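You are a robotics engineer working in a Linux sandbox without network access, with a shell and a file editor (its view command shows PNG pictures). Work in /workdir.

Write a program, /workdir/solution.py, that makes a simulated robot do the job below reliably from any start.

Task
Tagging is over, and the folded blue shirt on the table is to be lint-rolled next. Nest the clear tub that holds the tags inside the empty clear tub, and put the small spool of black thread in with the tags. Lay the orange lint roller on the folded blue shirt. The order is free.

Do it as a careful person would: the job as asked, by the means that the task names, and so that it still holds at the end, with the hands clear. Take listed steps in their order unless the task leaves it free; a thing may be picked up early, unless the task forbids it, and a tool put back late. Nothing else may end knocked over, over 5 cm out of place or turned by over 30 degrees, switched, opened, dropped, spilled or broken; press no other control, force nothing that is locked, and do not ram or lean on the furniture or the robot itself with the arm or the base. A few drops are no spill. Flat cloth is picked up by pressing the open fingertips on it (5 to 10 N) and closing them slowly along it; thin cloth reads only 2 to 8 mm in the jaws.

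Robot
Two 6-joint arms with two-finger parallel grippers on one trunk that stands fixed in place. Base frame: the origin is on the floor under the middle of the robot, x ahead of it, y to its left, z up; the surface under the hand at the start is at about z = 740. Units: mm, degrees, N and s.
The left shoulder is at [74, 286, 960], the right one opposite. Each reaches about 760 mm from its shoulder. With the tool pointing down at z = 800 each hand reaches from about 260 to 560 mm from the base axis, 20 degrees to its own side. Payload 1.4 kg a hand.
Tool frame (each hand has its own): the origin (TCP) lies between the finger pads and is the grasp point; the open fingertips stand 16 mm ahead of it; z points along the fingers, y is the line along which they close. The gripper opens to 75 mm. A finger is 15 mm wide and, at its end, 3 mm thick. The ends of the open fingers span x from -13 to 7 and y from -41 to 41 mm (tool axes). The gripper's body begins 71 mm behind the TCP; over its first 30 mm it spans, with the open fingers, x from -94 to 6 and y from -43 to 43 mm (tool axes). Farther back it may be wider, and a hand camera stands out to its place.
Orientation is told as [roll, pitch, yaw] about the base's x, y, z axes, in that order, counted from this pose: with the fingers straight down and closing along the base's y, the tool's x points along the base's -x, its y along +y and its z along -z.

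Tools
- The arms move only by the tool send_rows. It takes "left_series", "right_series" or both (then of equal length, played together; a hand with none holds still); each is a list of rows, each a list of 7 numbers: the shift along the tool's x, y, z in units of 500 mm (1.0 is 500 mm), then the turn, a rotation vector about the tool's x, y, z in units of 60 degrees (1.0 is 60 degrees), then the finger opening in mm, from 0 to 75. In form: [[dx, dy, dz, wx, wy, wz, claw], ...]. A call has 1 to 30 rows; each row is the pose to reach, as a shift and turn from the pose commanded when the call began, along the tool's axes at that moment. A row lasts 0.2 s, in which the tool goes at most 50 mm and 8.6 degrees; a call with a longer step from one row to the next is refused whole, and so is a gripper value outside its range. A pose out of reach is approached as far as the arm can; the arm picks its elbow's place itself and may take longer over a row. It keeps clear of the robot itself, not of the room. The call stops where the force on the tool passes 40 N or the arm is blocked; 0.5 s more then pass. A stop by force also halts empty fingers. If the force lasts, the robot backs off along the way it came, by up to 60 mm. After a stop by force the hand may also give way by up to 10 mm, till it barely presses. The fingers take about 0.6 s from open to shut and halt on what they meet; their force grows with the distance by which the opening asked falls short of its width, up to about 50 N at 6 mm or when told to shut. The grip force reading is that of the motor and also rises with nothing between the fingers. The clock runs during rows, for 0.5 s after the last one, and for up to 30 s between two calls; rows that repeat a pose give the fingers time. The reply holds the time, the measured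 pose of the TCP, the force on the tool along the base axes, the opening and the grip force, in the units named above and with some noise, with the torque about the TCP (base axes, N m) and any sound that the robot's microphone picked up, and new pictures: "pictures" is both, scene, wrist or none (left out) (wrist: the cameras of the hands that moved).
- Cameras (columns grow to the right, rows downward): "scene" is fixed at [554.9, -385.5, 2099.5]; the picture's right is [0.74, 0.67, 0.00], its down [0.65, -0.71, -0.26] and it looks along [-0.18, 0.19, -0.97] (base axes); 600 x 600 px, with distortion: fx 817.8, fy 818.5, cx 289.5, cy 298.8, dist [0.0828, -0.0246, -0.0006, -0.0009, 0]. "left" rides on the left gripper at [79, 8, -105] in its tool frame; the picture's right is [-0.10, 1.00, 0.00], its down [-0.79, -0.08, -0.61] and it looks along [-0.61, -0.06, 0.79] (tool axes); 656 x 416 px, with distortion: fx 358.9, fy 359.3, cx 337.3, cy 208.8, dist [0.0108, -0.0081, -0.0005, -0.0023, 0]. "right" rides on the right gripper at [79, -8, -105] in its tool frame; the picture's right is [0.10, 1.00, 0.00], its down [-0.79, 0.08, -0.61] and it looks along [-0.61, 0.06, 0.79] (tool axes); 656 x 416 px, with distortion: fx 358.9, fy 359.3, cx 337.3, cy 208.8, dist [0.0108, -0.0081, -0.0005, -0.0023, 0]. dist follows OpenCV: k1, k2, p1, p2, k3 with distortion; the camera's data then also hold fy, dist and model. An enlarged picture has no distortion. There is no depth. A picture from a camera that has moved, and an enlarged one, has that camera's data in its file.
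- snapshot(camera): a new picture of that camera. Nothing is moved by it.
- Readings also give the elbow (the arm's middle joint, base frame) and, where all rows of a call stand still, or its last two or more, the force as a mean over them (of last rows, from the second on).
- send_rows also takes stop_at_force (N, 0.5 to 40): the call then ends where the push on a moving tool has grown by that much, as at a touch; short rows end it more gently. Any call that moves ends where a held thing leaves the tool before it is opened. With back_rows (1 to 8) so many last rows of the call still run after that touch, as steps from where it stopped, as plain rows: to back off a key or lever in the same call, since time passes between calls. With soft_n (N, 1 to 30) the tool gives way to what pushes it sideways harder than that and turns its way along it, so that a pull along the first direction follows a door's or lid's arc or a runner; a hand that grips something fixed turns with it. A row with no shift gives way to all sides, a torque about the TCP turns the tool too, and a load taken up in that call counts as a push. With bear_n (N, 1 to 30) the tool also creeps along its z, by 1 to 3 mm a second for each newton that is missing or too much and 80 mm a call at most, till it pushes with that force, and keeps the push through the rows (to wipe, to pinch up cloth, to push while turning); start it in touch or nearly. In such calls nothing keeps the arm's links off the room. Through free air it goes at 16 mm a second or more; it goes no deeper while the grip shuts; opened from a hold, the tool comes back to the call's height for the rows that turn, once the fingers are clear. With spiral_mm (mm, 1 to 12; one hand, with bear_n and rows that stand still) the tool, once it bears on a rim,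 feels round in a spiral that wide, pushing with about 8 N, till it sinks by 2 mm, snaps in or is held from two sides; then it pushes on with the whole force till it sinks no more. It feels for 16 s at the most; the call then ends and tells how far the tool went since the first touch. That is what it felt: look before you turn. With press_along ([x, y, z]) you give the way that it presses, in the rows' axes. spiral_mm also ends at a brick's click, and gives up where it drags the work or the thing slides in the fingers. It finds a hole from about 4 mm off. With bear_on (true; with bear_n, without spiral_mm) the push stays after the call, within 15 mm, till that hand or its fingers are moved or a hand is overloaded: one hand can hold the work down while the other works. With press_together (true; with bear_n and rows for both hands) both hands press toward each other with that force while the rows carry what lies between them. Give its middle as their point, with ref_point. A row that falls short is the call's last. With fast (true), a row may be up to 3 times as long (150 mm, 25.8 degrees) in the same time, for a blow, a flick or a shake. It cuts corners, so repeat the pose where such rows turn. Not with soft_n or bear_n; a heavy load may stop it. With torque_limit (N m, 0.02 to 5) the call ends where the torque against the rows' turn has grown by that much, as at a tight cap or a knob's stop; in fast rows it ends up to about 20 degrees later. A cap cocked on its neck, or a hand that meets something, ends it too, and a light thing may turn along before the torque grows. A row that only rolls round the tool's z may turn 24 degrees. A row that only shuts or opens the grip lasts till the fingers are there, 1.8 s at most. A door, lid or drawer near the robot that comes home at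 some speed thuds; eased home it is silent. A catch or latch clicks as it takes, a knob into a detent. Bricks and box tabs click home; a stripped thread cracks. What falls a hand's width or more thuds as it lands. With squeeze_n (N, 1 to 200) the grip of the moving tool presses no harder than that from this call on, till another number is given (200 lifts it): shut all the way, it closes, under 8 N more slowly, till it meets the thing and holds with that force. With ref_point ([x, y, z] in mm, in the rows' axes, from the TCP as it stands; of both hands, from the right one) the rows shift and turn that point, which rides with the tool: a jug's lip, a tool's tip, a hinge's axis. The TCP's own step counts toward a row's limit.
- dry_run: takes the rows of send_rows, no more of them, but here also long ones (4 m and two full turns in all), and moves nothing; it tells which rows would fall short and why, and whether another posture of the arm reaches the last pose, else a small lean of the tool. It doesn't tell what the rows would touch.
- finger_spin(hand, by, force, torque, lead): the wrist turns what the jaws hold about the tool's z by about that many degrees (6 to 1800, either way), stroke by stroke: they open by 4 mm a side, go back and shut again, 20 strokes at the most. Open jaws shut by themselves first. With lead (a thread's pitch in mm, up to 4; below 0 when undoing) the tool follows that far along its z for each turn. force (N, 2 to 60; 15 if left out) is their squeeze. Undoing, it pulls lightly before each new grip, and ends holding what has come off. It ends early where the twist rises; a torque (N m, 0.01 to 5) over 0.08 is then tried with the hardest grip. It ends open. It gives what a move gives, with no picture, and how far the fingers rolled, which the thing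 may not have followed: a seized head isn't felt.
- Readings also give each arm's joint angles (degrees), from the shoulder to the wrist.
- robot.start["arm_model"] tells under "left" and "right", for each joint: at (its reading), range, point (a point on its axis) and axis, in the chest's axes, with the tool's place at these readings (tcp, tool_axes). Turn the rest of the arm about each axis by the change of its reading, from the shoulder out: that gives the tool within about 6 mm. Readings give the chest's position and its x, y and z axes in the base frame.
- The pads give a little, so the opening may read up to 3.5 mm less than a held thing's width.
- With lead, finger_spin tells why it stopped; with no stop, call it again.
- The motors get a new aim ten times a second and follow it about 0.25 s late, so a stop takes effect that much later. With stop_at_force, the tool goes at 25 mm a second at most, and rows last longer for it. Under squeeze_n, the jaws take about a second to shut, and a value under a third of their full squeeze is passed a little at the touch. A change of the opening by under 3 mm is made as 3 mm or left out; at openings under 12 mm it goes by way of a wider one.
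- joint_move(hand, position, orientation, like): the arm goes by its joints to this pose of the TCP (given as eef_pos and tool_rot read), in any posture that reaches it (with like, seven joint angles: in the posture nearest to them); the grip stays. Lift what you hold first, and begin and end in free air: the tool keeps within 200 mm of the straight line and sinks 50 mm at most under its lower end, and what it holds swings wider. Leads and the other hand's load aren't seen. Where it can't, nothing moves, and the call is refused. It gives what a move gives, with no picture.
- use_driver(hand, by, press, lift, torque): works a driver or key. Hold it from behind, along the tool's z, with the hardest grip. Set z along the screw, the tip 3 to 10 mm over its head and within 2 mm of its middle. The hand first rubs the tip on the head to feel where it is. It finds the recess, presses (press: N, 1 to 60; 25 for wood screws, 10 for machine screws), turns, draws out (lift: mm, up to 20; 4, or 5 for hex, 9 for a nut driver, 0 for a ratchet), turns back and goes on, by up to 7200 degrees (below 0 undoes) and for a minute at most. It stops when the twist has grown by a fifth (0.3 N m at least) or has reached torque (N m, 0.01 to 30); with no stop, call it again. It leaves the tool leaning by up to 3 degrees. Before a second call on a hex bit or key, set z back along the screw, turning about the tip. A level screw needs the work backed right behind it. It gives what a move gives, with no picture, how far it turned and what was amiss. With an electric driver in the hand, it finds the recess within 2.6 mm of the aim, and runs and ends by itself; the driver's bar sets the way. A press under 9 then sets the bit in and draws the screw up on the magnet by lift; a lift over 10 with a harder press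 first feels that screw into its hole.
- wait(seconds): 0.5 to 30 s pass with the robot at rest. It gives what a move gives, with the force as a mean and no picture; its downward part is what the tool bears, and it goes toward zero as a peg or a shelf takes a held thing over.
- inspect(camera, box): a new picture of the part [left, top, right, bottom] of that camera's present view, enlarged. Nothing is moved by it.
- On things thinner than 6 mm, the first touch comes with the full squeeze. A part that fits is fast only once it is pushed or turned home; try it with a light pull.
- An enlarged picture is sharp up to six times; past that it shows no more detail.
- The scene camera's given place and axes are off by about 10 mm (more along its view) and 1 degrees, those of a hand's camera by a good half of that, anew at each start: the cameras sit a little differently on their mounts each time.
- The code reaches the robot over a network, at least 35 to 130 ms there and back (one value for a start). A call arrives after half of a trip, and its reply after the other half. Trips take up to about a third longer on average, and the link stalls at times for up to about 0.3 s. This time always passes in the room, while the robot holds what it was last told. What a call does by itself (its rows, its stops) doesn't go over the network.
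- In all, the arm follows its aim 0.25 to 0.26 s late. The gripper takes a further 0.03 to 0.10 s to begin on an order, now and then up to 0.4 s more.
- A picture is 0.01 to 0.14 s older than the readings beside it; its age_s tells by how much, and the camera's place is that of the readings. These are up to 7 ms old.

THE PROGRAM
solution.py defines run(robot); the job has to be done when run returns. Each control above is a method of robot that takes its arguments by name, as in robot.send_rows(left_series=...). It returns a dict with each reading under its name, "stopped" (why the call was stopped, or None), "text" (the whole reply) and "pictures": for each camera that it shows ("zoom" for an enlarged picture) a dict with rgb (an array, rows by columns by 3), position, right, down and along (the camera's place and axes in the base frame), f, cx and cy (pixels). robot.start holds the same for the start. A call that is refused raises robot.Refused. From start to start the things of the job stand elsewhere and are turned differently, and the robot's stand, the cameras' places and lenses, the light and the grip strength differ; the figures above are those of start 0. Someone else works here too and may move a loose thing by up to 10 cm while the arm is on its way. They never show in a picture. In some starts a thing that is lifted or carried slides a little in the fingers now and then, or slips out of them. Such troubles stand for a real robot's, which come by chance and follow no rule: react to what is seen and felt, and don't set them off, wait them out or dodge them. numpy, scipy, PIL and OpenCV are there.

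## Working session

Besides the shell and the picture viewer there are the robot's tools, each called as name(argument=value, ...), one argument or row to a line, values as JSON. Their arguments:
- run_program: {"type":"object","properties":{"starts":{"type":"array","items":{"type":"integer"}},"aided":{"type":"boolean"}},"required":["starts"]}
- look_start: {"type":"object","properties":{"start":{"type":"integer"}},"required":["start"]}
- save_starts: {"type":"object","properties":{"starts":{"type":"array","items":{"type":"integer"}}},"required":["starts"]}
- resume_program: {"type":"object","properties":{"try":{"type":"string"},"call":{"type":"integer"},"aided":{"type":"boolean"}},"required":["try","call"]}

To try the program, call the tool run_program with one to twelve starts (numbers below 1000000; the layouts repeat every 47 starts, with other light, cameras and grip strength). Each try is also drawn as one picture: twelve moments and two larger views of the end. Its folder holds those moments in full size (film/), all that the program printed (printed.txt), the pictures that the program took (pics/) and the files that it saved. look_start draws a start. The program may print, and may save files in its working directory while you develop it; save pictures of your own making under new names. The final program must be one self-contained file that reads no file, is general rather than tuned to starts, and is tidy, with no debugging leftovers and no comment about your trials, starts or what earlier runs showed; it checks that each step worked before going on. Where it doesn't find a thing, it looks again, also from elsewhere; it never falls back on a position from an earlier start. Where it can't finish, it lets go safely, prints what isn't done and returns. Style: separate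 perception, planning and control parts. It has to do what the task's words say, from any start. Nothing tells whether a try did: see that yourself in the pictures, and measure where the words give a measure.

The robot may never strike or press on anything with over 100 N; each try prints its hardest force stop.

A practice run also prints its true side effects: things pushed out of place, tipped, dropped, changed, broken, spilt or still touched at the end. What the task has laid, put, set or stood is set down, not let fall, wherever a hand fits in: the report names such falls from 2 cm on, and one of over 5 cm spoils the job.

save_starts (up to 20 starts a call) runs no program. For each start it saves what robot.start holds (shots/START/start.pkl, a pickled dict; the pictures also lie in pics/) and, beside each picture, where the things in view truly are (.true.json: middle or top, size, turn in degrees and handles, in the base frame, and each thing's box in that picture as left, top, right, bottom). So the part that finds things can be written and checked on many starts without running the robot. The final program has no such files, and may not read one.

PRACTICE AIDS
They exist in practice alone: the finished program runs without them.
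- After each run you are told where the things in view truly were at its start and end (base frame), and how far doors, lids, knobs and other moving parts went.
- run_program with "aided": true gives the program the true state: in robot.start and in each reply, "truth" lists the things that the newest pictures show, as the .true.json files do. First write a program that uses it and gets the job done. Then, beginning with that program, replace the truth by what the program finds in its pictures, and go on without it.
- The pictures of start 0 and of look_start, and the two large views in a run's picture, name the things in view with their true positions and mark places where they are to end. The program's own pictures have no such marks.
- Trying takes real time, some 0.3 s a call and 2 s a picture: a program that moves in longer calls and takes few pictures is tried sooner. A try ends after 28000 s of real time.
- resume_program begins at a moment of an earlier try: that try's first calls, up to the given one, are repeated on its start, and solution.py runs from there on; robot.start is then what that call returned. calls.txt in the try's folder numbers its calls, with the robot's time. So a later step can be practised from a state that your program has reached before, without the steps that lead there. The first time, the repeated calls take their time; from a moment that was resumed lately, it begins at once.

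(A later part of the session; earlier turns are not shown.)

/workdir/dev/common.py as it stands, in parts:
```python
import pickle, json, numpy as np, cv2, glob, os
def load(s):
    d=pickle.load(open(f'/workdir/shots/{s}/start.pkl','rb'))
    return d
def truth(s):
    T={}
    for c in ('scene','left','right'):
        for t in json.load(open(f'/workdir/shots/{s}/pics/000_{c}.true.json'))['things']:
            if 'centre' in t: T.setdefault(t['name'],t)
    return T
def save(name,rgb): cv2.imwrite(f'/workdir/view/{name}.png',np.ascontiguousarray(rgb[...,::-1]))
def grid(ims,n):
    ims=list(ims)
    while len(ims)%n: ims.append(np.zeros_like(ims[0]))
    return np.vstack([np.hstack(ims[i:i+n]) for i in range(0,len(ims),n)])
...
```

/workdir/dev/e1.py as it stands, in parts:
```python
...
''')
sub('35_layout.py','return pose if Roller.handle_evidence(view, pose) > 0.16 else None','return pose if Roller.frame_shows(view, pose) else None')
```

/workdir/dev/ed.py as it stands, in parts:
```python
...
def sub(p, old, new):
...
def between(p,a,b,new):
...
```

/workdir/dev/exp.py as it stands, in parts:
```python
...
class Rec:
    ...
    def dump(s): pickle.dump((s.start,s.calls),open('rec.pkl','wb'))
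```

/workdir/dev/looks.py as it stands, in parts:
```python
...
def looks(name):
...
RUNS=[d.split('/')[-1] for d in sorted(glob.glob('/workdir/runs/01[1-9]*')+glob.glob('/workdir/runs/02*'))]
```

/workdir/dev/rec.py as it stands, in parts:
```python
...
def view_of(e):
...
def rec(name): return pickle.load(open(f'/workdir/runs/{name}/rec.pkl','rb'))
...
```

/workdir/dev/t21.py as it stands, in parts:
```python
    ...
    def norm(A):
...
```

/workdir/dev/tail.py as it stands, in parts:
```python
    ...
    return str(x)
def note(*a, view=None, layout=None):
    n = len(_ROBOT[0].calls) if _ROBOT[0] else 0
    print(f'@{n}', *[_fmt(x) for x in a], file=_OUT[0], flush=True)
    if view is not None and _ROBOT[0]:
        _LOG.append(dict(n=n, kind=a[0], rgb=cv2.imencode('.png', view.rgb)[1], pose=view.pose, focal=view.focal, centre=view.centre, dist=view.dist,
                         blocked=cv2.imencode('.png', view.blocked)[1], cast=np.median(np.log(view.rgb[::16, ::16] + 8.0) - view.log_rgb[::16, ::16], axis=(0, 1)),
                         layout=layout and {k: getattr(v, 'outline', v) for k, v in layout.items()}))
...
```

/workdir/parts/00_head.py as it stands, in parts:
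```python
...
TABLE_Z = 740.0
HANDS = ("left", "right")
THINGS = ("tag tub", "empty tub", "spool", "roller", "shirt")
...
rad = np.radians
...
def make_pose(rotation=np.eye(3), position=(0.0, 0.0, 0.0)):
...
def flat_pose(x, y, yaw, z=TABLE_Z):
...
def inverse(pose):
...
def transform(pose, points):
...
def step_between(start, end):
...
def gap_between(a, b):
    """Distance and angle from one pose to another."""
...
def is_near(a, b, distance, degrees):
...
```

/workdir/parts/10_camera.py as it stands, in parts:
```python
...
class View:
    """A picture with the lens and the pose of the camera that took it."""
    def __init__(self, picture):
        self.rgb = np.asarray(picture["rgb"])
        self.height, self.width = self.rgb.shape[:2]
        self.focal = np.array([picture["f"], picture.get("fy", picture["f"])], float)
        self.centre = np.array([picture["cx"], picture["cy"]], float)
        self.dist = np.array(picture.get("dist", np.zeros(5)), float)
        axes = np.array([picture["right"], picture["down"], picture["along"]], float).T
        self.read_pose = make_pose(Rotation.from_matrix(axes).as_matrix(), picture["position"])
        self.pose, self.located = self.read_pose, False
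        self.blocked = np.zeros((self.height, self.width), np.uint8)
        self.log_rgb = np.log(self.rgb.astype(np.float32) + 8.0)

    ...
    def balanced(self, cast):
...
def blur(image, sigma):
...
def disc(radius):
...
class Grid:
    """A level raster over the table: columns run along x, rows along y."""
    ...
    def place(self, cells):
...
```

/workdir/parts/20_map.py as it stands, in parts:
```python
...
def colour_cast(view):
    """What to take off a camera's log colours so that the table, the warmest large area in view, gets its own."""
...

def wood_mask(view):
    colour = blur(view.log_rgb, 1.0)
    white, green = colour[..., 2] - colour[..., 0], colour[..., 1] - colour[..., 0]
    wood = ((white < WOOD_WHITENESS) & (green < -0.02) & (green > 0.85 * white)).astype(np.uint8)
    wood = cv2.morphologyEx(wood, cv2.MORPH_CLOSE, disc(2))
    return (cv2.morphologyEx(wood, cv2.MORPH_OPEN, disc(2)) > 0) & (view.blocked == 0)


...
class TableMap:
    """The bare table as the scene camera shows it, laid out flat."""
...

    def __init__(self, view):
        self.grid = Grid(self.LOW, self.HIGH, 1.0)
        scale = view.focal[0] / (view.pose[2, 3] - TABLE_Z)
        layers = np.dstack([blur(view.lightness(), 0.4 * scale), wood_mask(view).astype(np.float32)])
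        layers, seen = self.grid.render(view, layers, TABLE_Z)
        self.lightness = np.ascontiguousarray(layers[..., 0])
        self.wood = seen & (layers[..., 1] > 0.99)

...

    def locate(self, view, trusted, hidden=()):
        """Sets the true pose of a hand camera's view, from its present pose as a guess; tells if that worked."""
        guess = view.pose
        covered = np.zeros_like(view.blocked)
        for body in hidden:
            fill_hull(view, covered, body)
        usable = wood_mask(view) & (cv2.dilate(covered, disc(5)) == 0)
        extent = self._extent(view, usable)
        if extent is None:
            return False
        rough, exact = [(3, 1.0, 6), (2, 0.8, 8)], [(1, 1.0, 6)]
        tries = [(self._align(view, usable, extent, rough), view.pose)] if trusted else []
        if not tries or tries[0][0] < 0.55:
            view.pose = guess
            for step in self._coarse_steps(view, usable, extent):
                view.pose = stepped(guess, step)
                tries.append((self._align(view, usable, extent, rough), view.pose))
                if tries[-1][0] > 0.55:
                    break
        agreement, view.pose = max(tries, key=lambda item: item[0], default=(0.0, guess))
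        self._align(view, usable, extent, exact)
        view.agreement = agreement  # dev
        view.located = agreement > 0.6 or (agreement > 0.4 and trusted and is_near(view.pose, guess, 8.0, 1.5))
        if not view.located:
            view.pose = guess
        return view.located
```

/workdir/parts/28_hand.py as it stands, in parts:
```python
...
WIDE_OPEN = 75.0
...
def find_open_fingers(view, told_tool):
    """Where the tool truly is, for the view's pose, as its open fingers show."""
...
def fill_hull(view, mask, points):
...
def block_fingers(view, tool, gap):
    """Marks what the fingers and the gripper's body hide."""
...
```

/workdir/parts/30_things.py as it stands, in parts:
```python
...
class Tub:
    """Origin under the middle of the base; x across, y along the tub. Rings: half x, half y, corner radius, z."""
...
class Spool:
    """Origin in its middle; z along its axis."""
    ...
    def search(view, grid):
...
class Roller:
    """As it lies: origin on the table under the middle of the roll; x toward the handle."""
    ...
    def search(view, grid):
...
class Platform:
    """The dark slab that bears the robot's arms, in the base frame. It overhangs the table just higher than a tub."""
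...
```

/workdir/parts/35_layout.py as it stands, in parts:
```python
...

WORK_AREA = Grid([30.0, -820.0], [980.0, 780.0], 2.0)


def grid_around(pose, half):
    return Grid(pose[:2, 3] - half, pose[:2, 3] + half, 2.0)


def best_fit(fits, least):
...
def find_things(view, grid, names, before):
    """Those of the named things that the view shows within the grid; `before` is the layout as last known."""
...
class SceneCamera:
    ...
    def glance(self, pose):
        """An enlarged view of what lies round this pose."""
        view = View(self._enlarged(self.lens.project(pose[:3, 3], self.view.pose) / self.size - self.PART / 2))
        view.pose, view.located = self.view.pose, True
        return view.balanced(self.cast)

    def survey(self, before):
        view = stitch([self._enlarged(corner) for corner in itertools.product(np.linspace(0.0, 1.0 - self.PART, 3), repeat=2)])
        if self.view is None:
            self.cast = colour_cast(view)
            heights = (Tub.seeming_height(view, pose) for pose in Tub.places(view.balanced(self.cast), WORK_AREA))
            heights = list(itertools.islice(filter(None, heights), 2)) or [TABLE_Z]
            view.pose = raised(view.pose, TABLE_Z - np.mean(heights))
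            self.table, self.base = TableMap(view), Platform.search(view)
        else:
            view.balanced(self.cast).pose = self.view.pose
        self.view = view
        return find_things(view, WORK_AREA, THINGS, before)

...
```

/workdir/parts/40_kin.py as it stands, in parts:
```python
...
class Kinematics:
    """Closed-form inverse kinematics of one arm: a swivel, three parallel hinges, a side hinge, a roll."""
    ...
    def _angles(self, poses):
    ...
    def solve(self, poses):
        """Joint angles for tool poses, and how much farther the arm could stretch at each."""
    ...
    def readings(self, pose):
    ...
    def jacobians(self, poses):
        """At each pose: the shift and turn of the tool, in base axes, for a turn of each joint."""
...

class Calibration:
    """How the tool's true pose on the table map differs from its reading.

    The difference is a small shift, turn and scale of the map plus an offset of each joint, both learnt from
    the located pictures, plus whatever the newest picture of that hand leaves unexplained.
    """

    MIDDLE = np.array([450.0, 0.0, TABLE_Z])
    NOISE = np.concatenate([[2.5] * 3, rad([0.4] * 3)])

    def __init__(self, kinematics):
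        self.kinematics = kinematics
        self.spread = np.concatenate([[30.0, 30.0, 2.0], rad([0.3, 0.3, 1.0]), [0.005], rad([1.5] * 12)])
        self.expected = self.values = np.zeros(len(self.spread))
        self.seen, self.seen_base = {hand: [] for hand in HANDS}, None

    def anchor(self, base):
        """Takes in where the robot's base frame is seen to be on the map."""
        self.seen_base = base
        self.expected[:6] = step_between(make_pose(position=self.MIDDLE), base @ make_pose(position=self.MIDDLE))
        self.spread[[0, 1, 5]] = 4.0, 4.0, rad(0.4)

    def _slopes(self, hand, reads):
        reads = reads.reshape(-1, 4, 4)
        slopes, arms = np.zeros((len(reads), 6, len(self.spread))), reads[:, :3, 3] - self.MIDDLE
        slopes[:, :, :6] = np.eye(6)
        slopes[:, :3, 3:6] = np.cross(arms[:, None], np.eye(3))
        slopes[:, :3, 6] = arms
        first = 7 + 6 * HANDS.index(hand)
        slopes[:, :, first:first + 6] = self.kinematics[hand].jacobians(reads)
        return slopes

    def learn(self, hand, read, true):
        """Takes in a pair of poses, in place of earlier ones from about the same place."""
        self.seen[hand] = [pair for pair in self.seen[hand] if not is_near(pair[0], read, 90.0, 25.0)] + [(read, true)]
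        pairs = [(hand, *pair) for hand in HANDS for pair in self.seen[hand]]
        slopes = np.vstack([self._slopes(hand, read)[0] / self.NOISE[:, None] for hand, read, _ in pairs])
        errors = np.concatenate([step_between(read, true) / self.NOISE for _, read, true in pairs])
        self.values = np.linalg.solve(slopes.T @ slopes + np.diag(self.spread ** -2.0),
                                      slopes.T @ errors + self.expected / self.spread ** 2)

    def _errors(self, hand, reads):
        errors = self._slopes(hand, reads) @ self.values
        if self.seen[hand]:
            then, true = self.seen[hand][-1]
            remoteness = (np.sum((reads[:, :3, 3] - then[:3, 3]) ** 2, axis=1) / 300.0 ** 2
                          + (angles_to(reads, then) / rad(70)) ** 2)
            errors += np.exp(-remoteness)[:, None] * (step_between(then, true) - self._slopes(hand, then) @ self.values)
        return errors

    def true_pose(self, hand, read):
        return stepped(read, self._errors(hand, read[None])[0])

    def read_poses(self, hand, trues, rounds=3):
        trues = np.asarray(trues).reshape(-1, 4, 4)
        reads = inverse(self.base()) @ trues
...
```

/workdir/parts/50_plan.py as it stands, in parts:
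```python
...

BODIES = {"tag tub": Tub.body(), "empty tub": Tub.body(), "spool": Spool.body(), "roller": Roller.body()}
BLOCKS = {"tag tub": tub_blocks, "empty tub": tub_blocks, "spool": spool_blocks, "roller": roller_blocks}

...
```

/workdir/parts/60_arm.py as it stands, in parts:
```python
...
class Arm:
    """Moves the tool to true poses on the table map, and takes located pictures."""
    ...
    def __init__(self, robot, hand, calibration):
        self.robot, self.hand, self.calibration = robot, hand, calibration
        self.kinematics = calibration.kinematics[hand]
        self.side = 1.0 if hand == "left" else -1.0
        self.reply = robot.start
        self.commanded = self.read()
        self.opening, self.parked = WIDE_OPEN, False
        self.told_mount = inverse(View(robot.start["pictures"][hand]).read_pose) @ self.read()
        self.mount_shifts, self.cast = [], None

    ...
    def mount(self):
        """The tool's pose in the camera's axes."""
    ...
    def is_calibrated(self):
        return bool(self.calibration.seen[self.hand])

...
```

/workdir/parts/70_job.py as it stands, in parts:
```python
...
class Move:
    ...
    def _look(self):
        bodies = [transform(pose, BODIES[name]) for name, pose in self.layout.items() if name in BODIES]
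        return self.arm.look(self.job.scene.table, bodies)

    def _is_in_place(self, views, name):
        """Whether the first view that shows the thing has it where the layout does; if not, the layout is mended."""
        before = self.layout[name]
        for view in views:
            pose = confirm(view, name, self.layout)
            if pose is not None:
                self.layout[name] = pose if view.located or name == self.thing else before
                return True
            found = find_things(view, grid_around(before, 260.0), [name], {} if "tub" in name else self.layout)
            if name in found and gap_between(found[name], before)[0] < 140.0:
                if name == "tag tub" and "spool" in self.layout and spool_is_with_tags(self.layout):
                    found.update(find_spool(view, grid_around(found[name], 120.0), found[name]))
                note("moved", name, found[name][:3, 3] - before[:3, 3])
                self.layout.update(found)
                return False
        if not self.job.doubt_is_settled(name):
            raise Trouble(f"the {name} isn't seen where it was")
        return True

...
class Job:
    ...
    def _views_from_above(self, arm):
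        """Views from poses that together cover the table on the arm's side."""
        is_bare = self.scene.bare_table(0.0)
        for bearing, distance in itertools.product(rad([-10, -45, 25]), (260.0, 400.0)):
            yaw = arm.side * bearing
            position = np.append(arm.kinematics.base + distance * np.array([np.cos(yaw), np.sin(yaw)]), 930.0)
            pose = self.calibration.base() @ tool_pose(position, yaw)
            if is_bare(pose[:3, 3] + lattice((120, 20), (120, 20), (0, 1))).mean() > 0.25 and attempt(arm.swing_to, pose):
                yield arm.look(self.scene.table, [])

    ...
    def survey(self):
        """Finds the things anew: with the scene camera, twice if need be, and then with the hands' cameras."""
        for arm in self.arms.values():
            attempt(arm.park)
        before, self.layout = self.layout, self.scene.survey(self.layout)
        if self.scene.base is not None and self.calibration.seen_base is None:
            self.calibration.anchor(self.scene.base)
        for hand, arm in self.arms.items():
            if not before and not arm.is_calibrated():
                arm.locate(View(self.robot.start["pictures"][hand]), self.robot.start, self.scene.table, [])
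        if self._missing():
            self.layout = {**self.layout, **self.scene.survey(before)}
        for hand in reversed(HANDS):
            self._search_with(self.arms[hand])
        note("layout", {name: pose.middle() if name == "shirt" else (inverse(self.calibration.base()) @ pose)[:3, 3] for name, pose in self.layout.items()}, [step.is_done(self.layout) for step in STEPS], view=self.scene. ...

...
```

```bash
cd /workdir/dev; cp -r ../parts ../parts_013; cat > e2.py <<'E'
from ed import *
between('40_kin.py','class Calibration:','''    def true_pose(self''','''class Calibration:
    """How the tool's true pose on the table map differs from its reading.

    The difference is a small shift, turn and scale of the map and, for each arm, an offset of each joint and of
    the tool on the wrist. All are learnt from the located pictures; one that disagrees with the rest counts little.
    """

    MIDDLE = np.array([450.0, 0.0, TABLE_Z])
    NOISE = np.concatenate([[1.5] * 3, rad([0.25] * 3)])
    MAP_SPREAD = np.concatenate([[30.0, 30.0, 2.0], rad([0.3, 0.3, 1.0]), [0.005]])
    ARM_SPREAD = np.concatenate([rad([1.5, 1.3, 1.3, 2.7, 1.5, 2.2]), [2.0] * 3, rad([0.5] * 3)])

    def __init__(self, kinematics):
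        self.kinematics = kinematics
        self.spread = np.concatenate([self.MAP_SPREAD, self.ARM_SPREAD, self.ARM_SPREAD])
        self.expected = self.values = np.zeros(len(self.spread))
        self.seen, self.seen_base = {}, None

    def anchor(self, base):
        """Takes in where the robot's base frame is seen to be on the map."""
        self.seen_base = base
        self.expected[:6] = step_between(make_pose(position=self.MIDDLE), base @ make_pose(position=self.MIDDLE))
        self.spread[[0, 1, 5]] = 5.0, 7.0, rad(0.5)

    def _slopes(self, hand, reads):
        slopes, arms = np.zeros((len(reads), 6, len(self.spread))), reads[:, :3, 3] - self.MIDDLE
        slopes[:, :, :6] = np.eye(6)
        slopes[:, :3, 3:6] = np.cross(arms[:, None], np.eye(3))
        slopes[:, :3, 6] = arms
        own = slopes[:, :, len(self.MAP_SPREAD) + len(self.ARM_SPREAD) * HANDS.index(hand):]
        own[:, :, :6] = self.kinematics[hand].jacobians(reads)
        own[:, :3, 6:9] = own[:, 3:, 9:12] = reads[:, :3, :3]
        return slopes

    def learn(self, hand, reads, trues):
        """Takes in all poses that this hand's tool has been seen at, with their readings."""
        self.seen[hand] = self._slopes(hand, reads), np.array([step_between(*pair) for pair in zip(reads, trues)])
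        slopes, errors = (np.concatenate(parts) for parts in zip(*self.seen.values()))
        slopes, errors, weights = slopes / self.NOISE[:, None], errors / self.NOISE, np.ones(len(errors))
        for _ in range(8):
            self.values = np.linalg.solve(np.einsum("n,nij,nik->jk", weights, slopes, slopes) + np.diag(self.spread ** -2),
                                          np.einsum("n,nij,ni->j", weights, slopes, errors) + self.expected / self.spread ** 2)
            weights = 1 / (1 + np.mean((errors - slopes @ self.values) ** 2, axis=1))

    def _errors(self, hand, reads):
        return self._slopes(hand, reads) @ self.values

''')
sub('60_arm.py','self.mount_shifts, self.cast = [], None','self.mount_shifts, self.reads, self.cameras, self.cast = [], [], [], None')
sub('60_arm.py','return bool(self.calibration.seen[self.hand])','return self.hand in self.calibration.seen')
between('60_arm.py','    def locate(self, view',None,'''    def place(self, view, reply, table, hidden):
        """Gives a view, taken at the readings of `reply`, its true pose; where the table shows, the arm learns from it.

        `hidden` holds the points of the bodies that cover the table. Without a `table` nothing is learnt.
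        """
        read, gap = view.read_pose @ self.told_mount, reply[self.hand + "_finger_gap"]
        if gap > WIDE_OPEN - 0.5 and len(self.mount_shifts) < 7:
            fit = find_open_fingers(view, read)
            if fit.share > 0.75:
                self.mount_shifts.append((inverse(view.pose) @ fit.pose)[:3, 3] - self.told_mount[:3, 3])
        view.pose = self.calibration.true_pose(self.hand, read) @ inverse(self.mount())
        block_fingers(view, view.pose @ self.mount(), gap)
        cast = colour_cast(view) if self.cast is None else self.cast
        view.balanced(cast)
        guess = view.pose  # dev
        if table is not None and table.locate(view, self.is_calibrated(), hidden) and self.mount_shifts:
            self.reads, self.cameras, self.cast = self.reads + [read], self.cameras + [view.pose], cast
            self.calibration.learn(self.hand, np.array(self.reads), np.array(self.cameras) @ self.mount())
        seen = view.pose  # dev
        view.pose = self.calibration.true_pose(self.hand, read) @ inverse(self.mount())
        note("look", self.hand, getattr(view, "agreement", None), step_between(guess @ self.mount(), seen @ self.mount())[:3], np.degrees(gap_between(guess, seen)[1]), "left", gap_between(view.pose @ self.mount(), seen @ self.mount())[0], len(self.mount_shifts), view=view, seen=seen)
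        return view

    def look(self, table, hidden):
        """A picture from the hand, once that has come to rest."""
        self.reply = self.robot.wait(seconds=0.5)
        return self.place(View(self.robot.snapshot(camera=self.hand)["pictures"][self.hand]), self.reply, table, hidden)
''')
sub('10_camera.py','self.pose, self.located = self.read_pose, False','self.pose = self.read_pose')
sub('20_map.py','''def wood_mask(view):
    colour = blur(view.log_rgb, 1.0)''','''def wood_mask(view, hidden=()):
    """Where the picture shows wood, apart from what the bodies with the points in `hidden` cover."""
    covered = np.zeros_like(view.blocked)
    for body in hidden:
        fill_hull(view, covered, body)
    colour = blur(view.log_rgb, 1.0)''')
sub('20_map.py','''    return (cv2.morphologyEx(wood, cv2.MORPH_OPEN, disc(2)) > 0) & (view.blocked == 0)''','''    return (cv2.morphologyEx(wood, cv2.MORPH_OPEN, disc(2)) > 0) & ((view.blocked | cv2.dilate(covered, disc(5))) == 0)''')
sub('20_map.py','''    def __init__(self, view):
        self.grid''','''    def __init__(self, view, hidden):
        self.grid''')
sub('20_map.py','wood_mask(view).astype(np.float32)])','wood_mask(view, hidden).astype(np.float32)])')
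between('20_map.py','    def locate(self, view, trusted','        extent = self._extent','''    def locate(self, view, trusted, hidden):
        """Sets the true pose of a hand camera's view, from its present pose as a guess; tells if that worked."""
        guess, usable = view.pose, wood_mask(view, hidden)
''')
between('20_map.py','        view.located = agreement',None,'''        if agreement > 0.6 or (agreement > 0.4 and trusted and is_near(view.pose, guess, 8.0, 1.5)):
            return True
        view.pose = guess
        return False
''')
sub('35_layout.py','view.pose, view.located = self.view.pose, True','view.pose = self.view.pose')
sub('35_layout.py','self.table, self.base = TableMap(view), Platform.search(view)','self.base = Platform.search(view)')
sub('35_layout.py','''        self.view = view
        return find_things(view, WORK_AREA, THINGS, before)''','''        layout = find_things(view, WORK_AREA, THINGS, before)
        self.view, self.table = view, TableMap(view, bodies_of(layout))
        return layout''')
sub('35_layout.py','''WORK_AREA = Grid([30.0, -820.0], [980.0, 780.0], 2.0)
''','''WORK_AREA = Grid([30.0, -820.0], [980.0, 780.0], 2.0)
BODIES = {"tag tub": Tub.body(), "empty tub": Tub.body(), "spool": Spool.body(), "roller": Roller.body()}


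def bodies_of(layout):
    return [transform(pose, BODIES[name]) for name, pose in layout.items() if name in BODIES]
''')
sub('50_plan.py','''BODIES = {"tag tub": Tub.body(), "empty tub": Tub.body(), "spool": Spool.body(), "roller": Roller.body()}
''','')
sub('70_job.py','''        bodies = [transform(pose, BODIES[name]) for name, pose in self.layout.items() if name in BODIES]
        return self.arm.look(self.job.scene.table, bodies)''','''        return self.arm.look(self.job.scene.table, bodies_of(self.layout))''')
sub('70_job.py','self.layout[name] = pose if view.located or name == self.thing else before','self.layout[name] = pose')
sub('70_job.py','yield arm.look(self.scene.table, [])','yield arm.look(self.scene.table, bodies_of(self.layout))')
sub('70_job.py','arm.locate(View(self.robot.start["pictures"][hand]), self.robot.start, self.scene.table, [])','arm.place(View(self.robot.start["pictures"][hand]), self.robot.start, self.scene.table, bodies_of(self.layout))')
s=open('../dev/tail.py').read().replace("def note(*a, view=None, layout=None):","def note(*a, view=None, layout=None, seen=None):").replace("pose=view.pose, focal","pose=view.pose, seen=seen, read_pose=view.read_pose, focal"); open('../dev/tail.py','w').write(s)
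E
python3 e2.py; cat lib.py; cat > t51.py <<'E'
# replay recorded looks through the present Arm.place
from looks import *
import lib,io,contextlib
from multiprocessing import Pool
class R:
    def __init__(s,st): s.start=st
def one(name):
    st,L=looks(name); _,_,LOG=rec(name); E=[e for e in LOG if e['kind']=='layout']
    b=re.search(r'platform \[(\S+) (\S+)\] (\S+)',open(f'/workdir/runs/{name}/log.txt').read()).groups()
    C=Calibration({h:Kinematics(st,h) for h in HANDS}); C.anchor(flat_pose(float(b[0]),float(b[1]),rad(float(b[2])),0.)); A={h:Arm(R(st),h,C) for h in HANDS}
    out=[]; cur=None
    for l in L:
        e=([x for x in E if x['n']<=l['n']] or E)[-1]
        if e is not cur: cur=e; lay={k:p for k,p in e['layout'].items() if k!='shirt'}; T=TableMap(view_of(e),bodies_of(lay))
        v=view_of(l['e']); v=View(dict(rgb=v.rgb,f=v.focal[0],fy=v.focal[1],cx=v.centre[0],cy=v.centre[1],dist=v.dist,right=[1,0,0],down=[0,1,0],along=[0,0,1],position=[0,0,0]))
        v.pose=v.read_pose=l['read']@inverse(l['told']); a=A[l['h']]; n=len(a.reads); pred=C.true_pose(l['h'],l['read']); held=l['gap']<11
        with contextlib.redirect_stdout(io.StringIO()): a.place(v,l['reply'],None if held else T,bodies_of(lay))
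        if held: obs=l['e']['pose']@a.mount() if l['located'] and l['agree']>0.75 else None
        else: obs=a.cameras[-1]@a.mount() if len(a.reads)>n else None
        out.append(dict(name=name,h=l['h'],n=l['n'],gap=l['gap'],had=n,agree=getattr(v,'agreement',l['agree']),was=l['agree'],pred=None if obs is None else step_between(pred,obs),post=None if obs is None else step_between(C.true_pose(l['h'],l['read']),obs),read=l['read'],obs=obs))
    return out
if __name__=='__main__':
    O=sum(Pool(2).map(one,sys.argv[1:] or RUNS),[]); pickle.dump(O,open('replay.pkl','wb'))
E
cat > t52.py <<'E'
from rec import *
O=pickle.load(open('replay.pkl','rb')); nr=lambda x:np.linalg.norm(x[:3])
S=[o for o in O if o['gap']>11]; print('unlocated',[(o['name'][4:],o['n'],round(o['agree'],2)) for o in S if o['pred'] is None])
for t,S in (('free',[o for o in O if o['gap']>11 and o['pred'] is not None and o['had']>0]),('held',[o for o in O if o['gap']<11 and o['pred'] is not None])):
    for k in ('pred','post'):
        X=np.array([o[k] for o in S])*[1,1,1,57.3,57.3,57.3]; print(t,k,len(S),np.round(np.sqrt((X**2).mean(0)),2).tolist(),'median',np.median([nr(x) for x in X]).round(1))
        print('    ',[(o['name'][4:],o['n'],o['had'],round(float(nr(o[k])),1)) for o in sorted(S,key=lambda o:-nr(o[k]))[:8]])
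E
time python3 t51.py; python3 t52.py
```

```text
import glob
for _f in sorted(glob.glob('/workdir/parts/*.py'))+['/workdir/dev/tail.py']:
    exec(compile(open(_f).read(),_f,'exec'))
unlocated [('start14', 45, 0), ('start14', 48, 0.0), ('start3', 11, 0.0), ('start11', 46, 0.0), ('start11', 61, 0.56)]
free pred 297 [2.85, 2.92, 2.18, 0.42, 0.36, 0.23] median 2.4
     [('start18', 47, 1, 27.1), ('start6', 237, 5, 19.6), ('start6', 128, 4, 17.6), ('start9', 47, 1, 15.0), ('start6', 130, 5, 14.7), ('start6', 239, 6, 13.9), ('start6', 241, 7, 13.7), ('start13', 88, 7, 11.8)]
free post 297 [1.54, 1.52, 1.33, 0.23, 0.26, 0.16] median 1.4
     [('start6', 241, 7, 13.2), ('start6', 237, 5, 11.6), ('start13', 88, 7, 11.5), ('start10', 109, 5, 10.1), ('start6', 128, 4, 10.0), ('start6', 252, 18, 10.0), ('start6', 189, 12, 9.9), ('start6', 132, 6, 9.7)]
held pred 53 [1.97, 3.21, 2.96, 0.6, 0.43, 0.26] median 3.5
     [('start6', 72, 4, 12.8), ('start6', 74, 4, 12.1), ('start16', 65, 3, 8.4), ('start38', 76, 3, 8.2), ('start38', 63, 3, 7.4), ('start16', 61, 3, 7.1), ('start38', 70, 3, 6.7), ('start12', 73, 10, 6.1)]
held post 53 [1.97, 3.21, 2.96, 0.6, 0.43, 0.26] median 3.5
     [('start6', 72, 4, 12.8), ('start6', 74, 4, 12.1), ('start16', 65, 3, 8.4), ('start38', 76, 3, 8.2), ('start38', 63, 3, 7.4), ('start16', 61, 3, 7.1), ('start38', 70, 3, 6.7), ('start12', 73, 10, 6.1)]
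real	1m56.057s
user	3m27.111s
sys	0m12.405s
```

```bash
cd /workdir/dev; cat > t53.py <<'E'
from rec import *
O=pickle.load(open('replay.pkl','rb'))
np.set_printoptions(precision=1,formatter={'float':lambda x:'%5.1f'%x})
for a in sys.argv[1:]:
    name,h=a.split(':'); st=rec(name)[0]; K=Kinematics(st,h)
    for o in O:
        if o['name']==name and o['h']==h and o['pred'] is not None:
            print(o['n'],'gap %2d agree %.2f'%(o['gap'],o['agree']),'pred',o['pred']*[1,1,1,57.3,57.3,57.3],'post',o['post']*[1,1,1,57.3,57.3,57.3],'at',o['read'][:3,3].round().astype(int),np.degrees(K._angles(o['read'][None])[0][0]).round().astype(int))
E
python3 t53.py 013_start6:left 012_start6:right
```

```text
11 gap 75 agree 0.89 pred [  7.6  22.6   0.3   5.1   3.7   2.2] post [  0.5  -0.1   0.4   0.1   0.1  -0.0] at [276 -25 987] [-51 -59  49  97  -1 -51]
44 gap 75 agree 0.86 pred [  4.3  -0.9   5.2  -1.2   0.8  -0.4] post [  1.1  -0.3   1.9  -0.2   0.2  -0.1] at [ 255 -133  896] [-72 -47  52  71  10  35]
47 gap 75 agree 0.86 pred [ -0.5   7.6  -5.9   1.6   0.9  -0.2] post [  0.8   3.4  -1.6   0.5   0.5  -0.2] at [ 256 -116  882] [-70 -55  68  59   6  37]
50 gap 75 agree 0.85 pred [  2.5   3.8  -0.3   0.4   0.6  -0.1] post [  1.3   0.9   0.7   0.0   0.2   0.0] at [ 255 -122  856] [-71 -54  74  50   6  38]
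72 gap  5 agree 0.79 pred [  7.0 -10.0   3.9  -0.8  -0.5  -0.2] post [  7.0 -10.0   3.9  -0.8  -0.5  -0.2] at [446  92 838] [-36 -61  92  33  11  39]
74 gap  5 agree 0.83 pred [  5.5 -10.7   0.9  -1.1  -0.1  -0.2] post [  5.5 -10.7   0.9  -1.1  -0.1  -0.2] at [444  94 878] [-36 -66  88  41  10  40]
128 gap 75 agree 0.84 pred [ 13.4 -11.5   0.0   0.3  -0.0   0.3] post [  7.8  -6.2  -1.4  -0.1  -0.1   0.3] at [321 228 923] [-13 -86  99  70  -2  -4]
130 gap 75 agree 0.85 pred [  7.5 -12.5   1.3  -0.1  -0.3  -0.1] post [  3.3  -6.3   0.8  -0.2  -0.3  -0.1] at [453 219 922] [-11 -56  60  80  -1   1]
132 gap 75 agree 0.81 pred [  7.7  -4.9   5.7  -1.0  -1.2   0.1] post [  7.0  -3.7   5.5  -0.9  -1.1   0.1] at [241  85 931] [-49 -83  94  73  -1  -3]
134 gap 75 agree 0.80 pred [  1.4  -0.4   1.3   0.2  -0.1  -0.1] post [  1.0  -0.3   1.0   0.2  -0.1  -0.1] at [331  -4 924] [-48 -54  56  83  -1  -1]
136 gap 75 agree 0.86 pred [  5.6  -7.0  -1.2  -0.1  -0.2  -0.1] post [  2.7  -3.2  -0.5  -0.0  -0.1  -0.1] at [298 419 918] [ 26 -84  98  71   0   4]
138 gap 75 agree 0.94 pred [  3.5  -4.6   1.0  -0.3  -0.1   0.1] post [  1.5  -2.2   0.6  -0.2  -0.0   0.1] at [420 476 924] [ 26 -56  59  81   0   3]
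185 gap 75 agree 0.85 pred [  1.6   0.2  -0.1  -0.2  -0.2   0.3] post [  1.3   0.2  -0.1  -0.1  -0.2   0.2] at [321 244 928] [-12 -85  97  73  -1  -1]
187 gap 75 agree 0.85 pred [  0.2   1.0  -0.5  -0.2  -0.2   0.1] post [  0.2   0.8  -0.4  -0.1  -0.1   0.1] at [454 221 926] [-11 -56  58  82   0   0]
189 gap 75 agree 0.85 pred [  6.2  -4.6   6.8  -1.3  -1.1  -0.1] post [  6.1  -4.3   6.6  -1.2  -1.0  -0.1] at [239  88 930] [-49 -84  95  73  -1  -3]
191 gap 75 agree 0.77 pred [  1.0   0.8   0.5   0.1   0.0  -0.0] post [  0.8   0.6   0.5   0.1   0.0  -0.0] at [331  -3 924] [-48 -54  56  83   0  -1]
193 gap 75 agree 0.87 pred [  1.1  -1.6  -0.4   0.1  -0.0  -0.0] post [  0.8  -1.0  -0.3   0.1  -0.0  -0.0] at [298 419 922] [ 26 -85  98  72   0   3]
195 gap 75 agree 0.92 pred [  0.8  -1.6  -0.8  -0.2   0.2  -0.0] post [  0.5  -1.2  -0.6  -0.2   0.2  -0.0] at [421 476 927] [ 25 -56  58  82   0   2]
248 gap 75 agree 0.87 pred [  1.0   0.7   0.0  -0.0   0.0   0.1] post [  0.9   0.6   0.0  -0.0   0.0   0.1] at [320 244 927] [-12 -85  97  73  -1  -1]
250 gap 75 agree 0.86 pred [ -0.8   1.4  -1.1  -0.1  -0.1   0.1] post [ -0.7   1.3  -1.0  -0.1  -0.1   0.1] at [454 221 926] [-11 -56  58  82   0   0]
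252 gap 75 agree 0.85 pred [  6.0  -4.7   6.7  -1.3  -1.2   0.0] post [  5.9  -4.6   6.6  -1.3  -1.2   0.0] at [238  87 931] [-49 -84  95  73  -1  -3]
254 gap 75 agree 0.80 pred [  1.3   1.0   0.4  -0.2   0.1   0.1] post [  1.1   0.9   0.4  -0.2   0.1   0.1] at [330  -3 924] [-48 -54  55  83  -1  -1]
256 gap 75 agree 0.87 pred [  1.0  -1.5  -0.4   0.2   0.1  -0.1] post [  0.8  -1.2  -0.3   0.1   0.1  -0.1] at [297 419 923] [ 26 -85  98  72   0   3]
258 gap 75 agree 0.92 pred [  1.0  -1.9   0.0  -0.1   0.3  -0.1] post [  0.8  -1.5   0.0  -0.1   0.2  -0.1] at [421 476 926] [ 26 -56  58  82   0   3]
11 gap 75 agree 0.90 pred [ -8.2  -0.8   5.1  -1.4  -3.1   0.4] post [ -0.7   0.2  -0.3  -0.0  -0.1   0.0] at [ 303 -390 1006] [-17 -83  78  96   0 -18]
13 gap 75 agree 0.84 pred [ -3.4   0.8  -2.2  -0.1  -0.1  -0.1] post [ -1.1   0.3  -0.9  -0.0  -0.1  -0.0] at [ 300 -392  880] [-18 -75  98  72  -1 -17]
16 gap 75 agree 0.68 pred [ -2.1   0.7  -1.1  -0.2  -0.1   0.0] post [ -1.0   0.4  -0.7  -0.2  -0.1   0.0] at [ 290 -391  820] [-19 -72 109  57   0 -19]
23 gap 24 agree 0.88 pred [ -1.0   0.3  -0.9  -0.0   0.1   0.1] post [ -0.6   0.2  -0.6  -0.0   0.0   0.1] at [ 292 -391  796] [-19 -68 111  51   1 -19]
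27 gap 24 agree 0.94 pred [ -1.8   4.4  -3.8  -0.5  -0.5  -0.2] post [ -0.2   1.6  -2.0  -0.2  -0.2  -0.2] at [ 308 -115  847] [ 33 -64  90  68   0  33]
80 gap 74 agree 0.90 pred [ -4.0   5.9  -0.6  -0.9  -0.6  -0.2] post [ -2.0   2.5  -0.7  -0.6  -0.5  -0.2] at [ 238 -101  881] [ 55 -92 116  51  -5 -21]
83 gap 74 agree 0.88 pred [ -2.2   1.8  -0.3  -0.5  -0.4   0.0] post [ -0.9   0.5  -0.2  -0.2  -0.2   0.1] at [ 242 -106  847] [ 54 -89 122  41  -6 -22]
95 gap  4 agree 0.89 pred [ -2.3   1.7  -4.2  -1.0  -0.2   0.0] post [ -2.3   1.7  -4.2  -1.0  -0.2   0.0] at [512  -9 860] [ 33 -24  16  89  13 -76]
123 gap 74 agree 0.78 pred [  0.4   0.9   0.4   0.1  -0.0  -0.0] post [  0.3   0.7   0.3   0.0  -0.0  -0.0] at [ 321 -255  929] [  9 -78  90  82   1   0]
126 gap 74 agree 0.92 pred [ -1.9   3.4  -3.4  -0.9   0.0   0.4] post [ -1.3   1.7  -2.5  -0.3  -0.2   0.1] at [514 -81 879] [ 15 -44  55  68  47 -88]
147 gap 74 agree 0.85 pred [  0.5  -0.1   0.8   0.1   0.0  -0.1] post [  0.4  -0.1   0.7   0.1   0.0  -0.1] at [ 320 -256  929] [  9 -78  90  81   1  -1]
150 gap 74 agree 0.87 pred [ -0.0   5.2  -2.3  -0.0  -0.3   0.5] post [ -0.4   3.7  -2.1   0.0  -0.2   0.4] at [ 520 -240  876] [ 12 -38  39  91   1 -78]
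153 gap 74 agree 0.81 pred [ -0.6   1.7  -1.7   0.0  -0.2   0.1] post [ -0.5   0.9  -1.3   0.0  -0.1   0.1] at [ 516 -245  822] [ 12 -36  49  80   1 -79]
160 gap 25 agree 0.69 pred [ -0.9  -0.5  -1.7   0.0  -0.1   0.0] post [ -0.6  -0.4  -1.3   0.0  -0.1   0.0] at [ 516 -244  791] [ 12 -34  51  76   1 -78]
187 gap 75 agree 0.85 pred [ -0.1   0.5   0.7   0.1  -0.1  -0.1] post [ -0.1   0.4   0.6   0.0  -0.0  -0.1] at [ 319 -257  928] [  9 -78  90  81   1  -1]
190 gap 75 agree 0.92 pred [ -0.9  -0.2  -1.8  -0.3  -0.2  -0.1] post [ -0.8   0.0  -1.4  -0.2  -0.1  -0.1] at [515 -88 880] [ 17 -46  55  69  38 -86]
193 gap 75 agree 0.86 pred [ -0.2  -0.6  -1.2  -0.2  -0.2  -0.1] post [ -0.2  -0.4  -1.0  -0.2  -0.2  -0.1] at [517 -90 856] [ 16 -44  58  64  39 -86]
199 gap  4 agree 0.84 pred [  0.9  -3.0  -1.6  -0.3  -0.1  -0.4] post [  0.9  -3.0  -1.6  -0.3  -0.1  -0.4] at [515 -52 842] [ 21 -41  55  62  38 -80]
224 gap 74 agree 0.86 pred [  0.2  -0.2   1.0   0.0  -0.1  -0.2] post [  0.2  -0.2   0.9   0.0  -0.0  -0.2] at [ 319 -256  929] [  9 -78  90  81   1  -1]
226 gap 74 agree 0.87 pred [  0.4  -0.8   0.1  -0.0  -0.0  -0.1] post [  0.3  -0.6   0.1  -0.0  -0.0  -0.1] at [ 453 -233  927] [  9 -46  43  96   1   0]
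228 gap 74 agree 0.83 pred [  0.6   0.5   0.6  -0.2  -0.1  -0.2] post [  0.5   0.4   0.6  -0.2  -0.0  -0.2] at [ 247 -122  929] [ 43 -79  91  81   1  -2]
230 gap 74 agree 0.81 pred [  0.7   1.7  -1.1  -0.3  -0.2   0.0] post [  0.5   1.4  -0.9  -0.2  -0.2   0.0] at [343 -27 928] [ 44 -48  46  95   1  -1]
232 gap 74 agree 0.91 pred [ -0.1  -0.7   1.1   0.1   0.0   0.1] post [ -0.1  -0.5   1.0   0.1   0.0   0.1] at [ 302 -408  928] [-24 -78  90  81   0   1]
234 gap 74 agree 0.92 pred [  0.0  -0.8  -0.3   0.2   0.1   0.2] post [  0.0  -0.6  -0.2   0.2   0.0   0.2] at [ 422 -464  927] [-25 -46  43  96   0   1]
```

```bash
cd /workdir && ls && wc -l parts/*.py && cat build.sh
```

```text
__pycache__
build.sh
dev
parts
parts_013
pics
runs
shots
solution.py
start0
view
   134 parts/00_head.py
   150 parts/10_camera.py
   175 parts/20_map.py
   142 parts/25_fit.py
    73 parts/28_hand.py
   443 parts/30_things.py
   169 parts/35_layout.py
   155 parts/40_kin.py
   340 parts/50_plan.py
   144 parts/60_arm.py
   442 parts/70_job.py
  2367 total
#!/bin/sh
# dev build: parts + recorder; "final" strips the note() lines
cd /workdir
if [ "$1" = final ]; then cat parts/*.py | grep -vE '^\s*(if [^:]*: )?note\(|# dev$' > solution.py; else cat parts/*.py dev/tail.py > solution.py; fi
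python3 -m py_compile solution.py && wc -l solution.py
```

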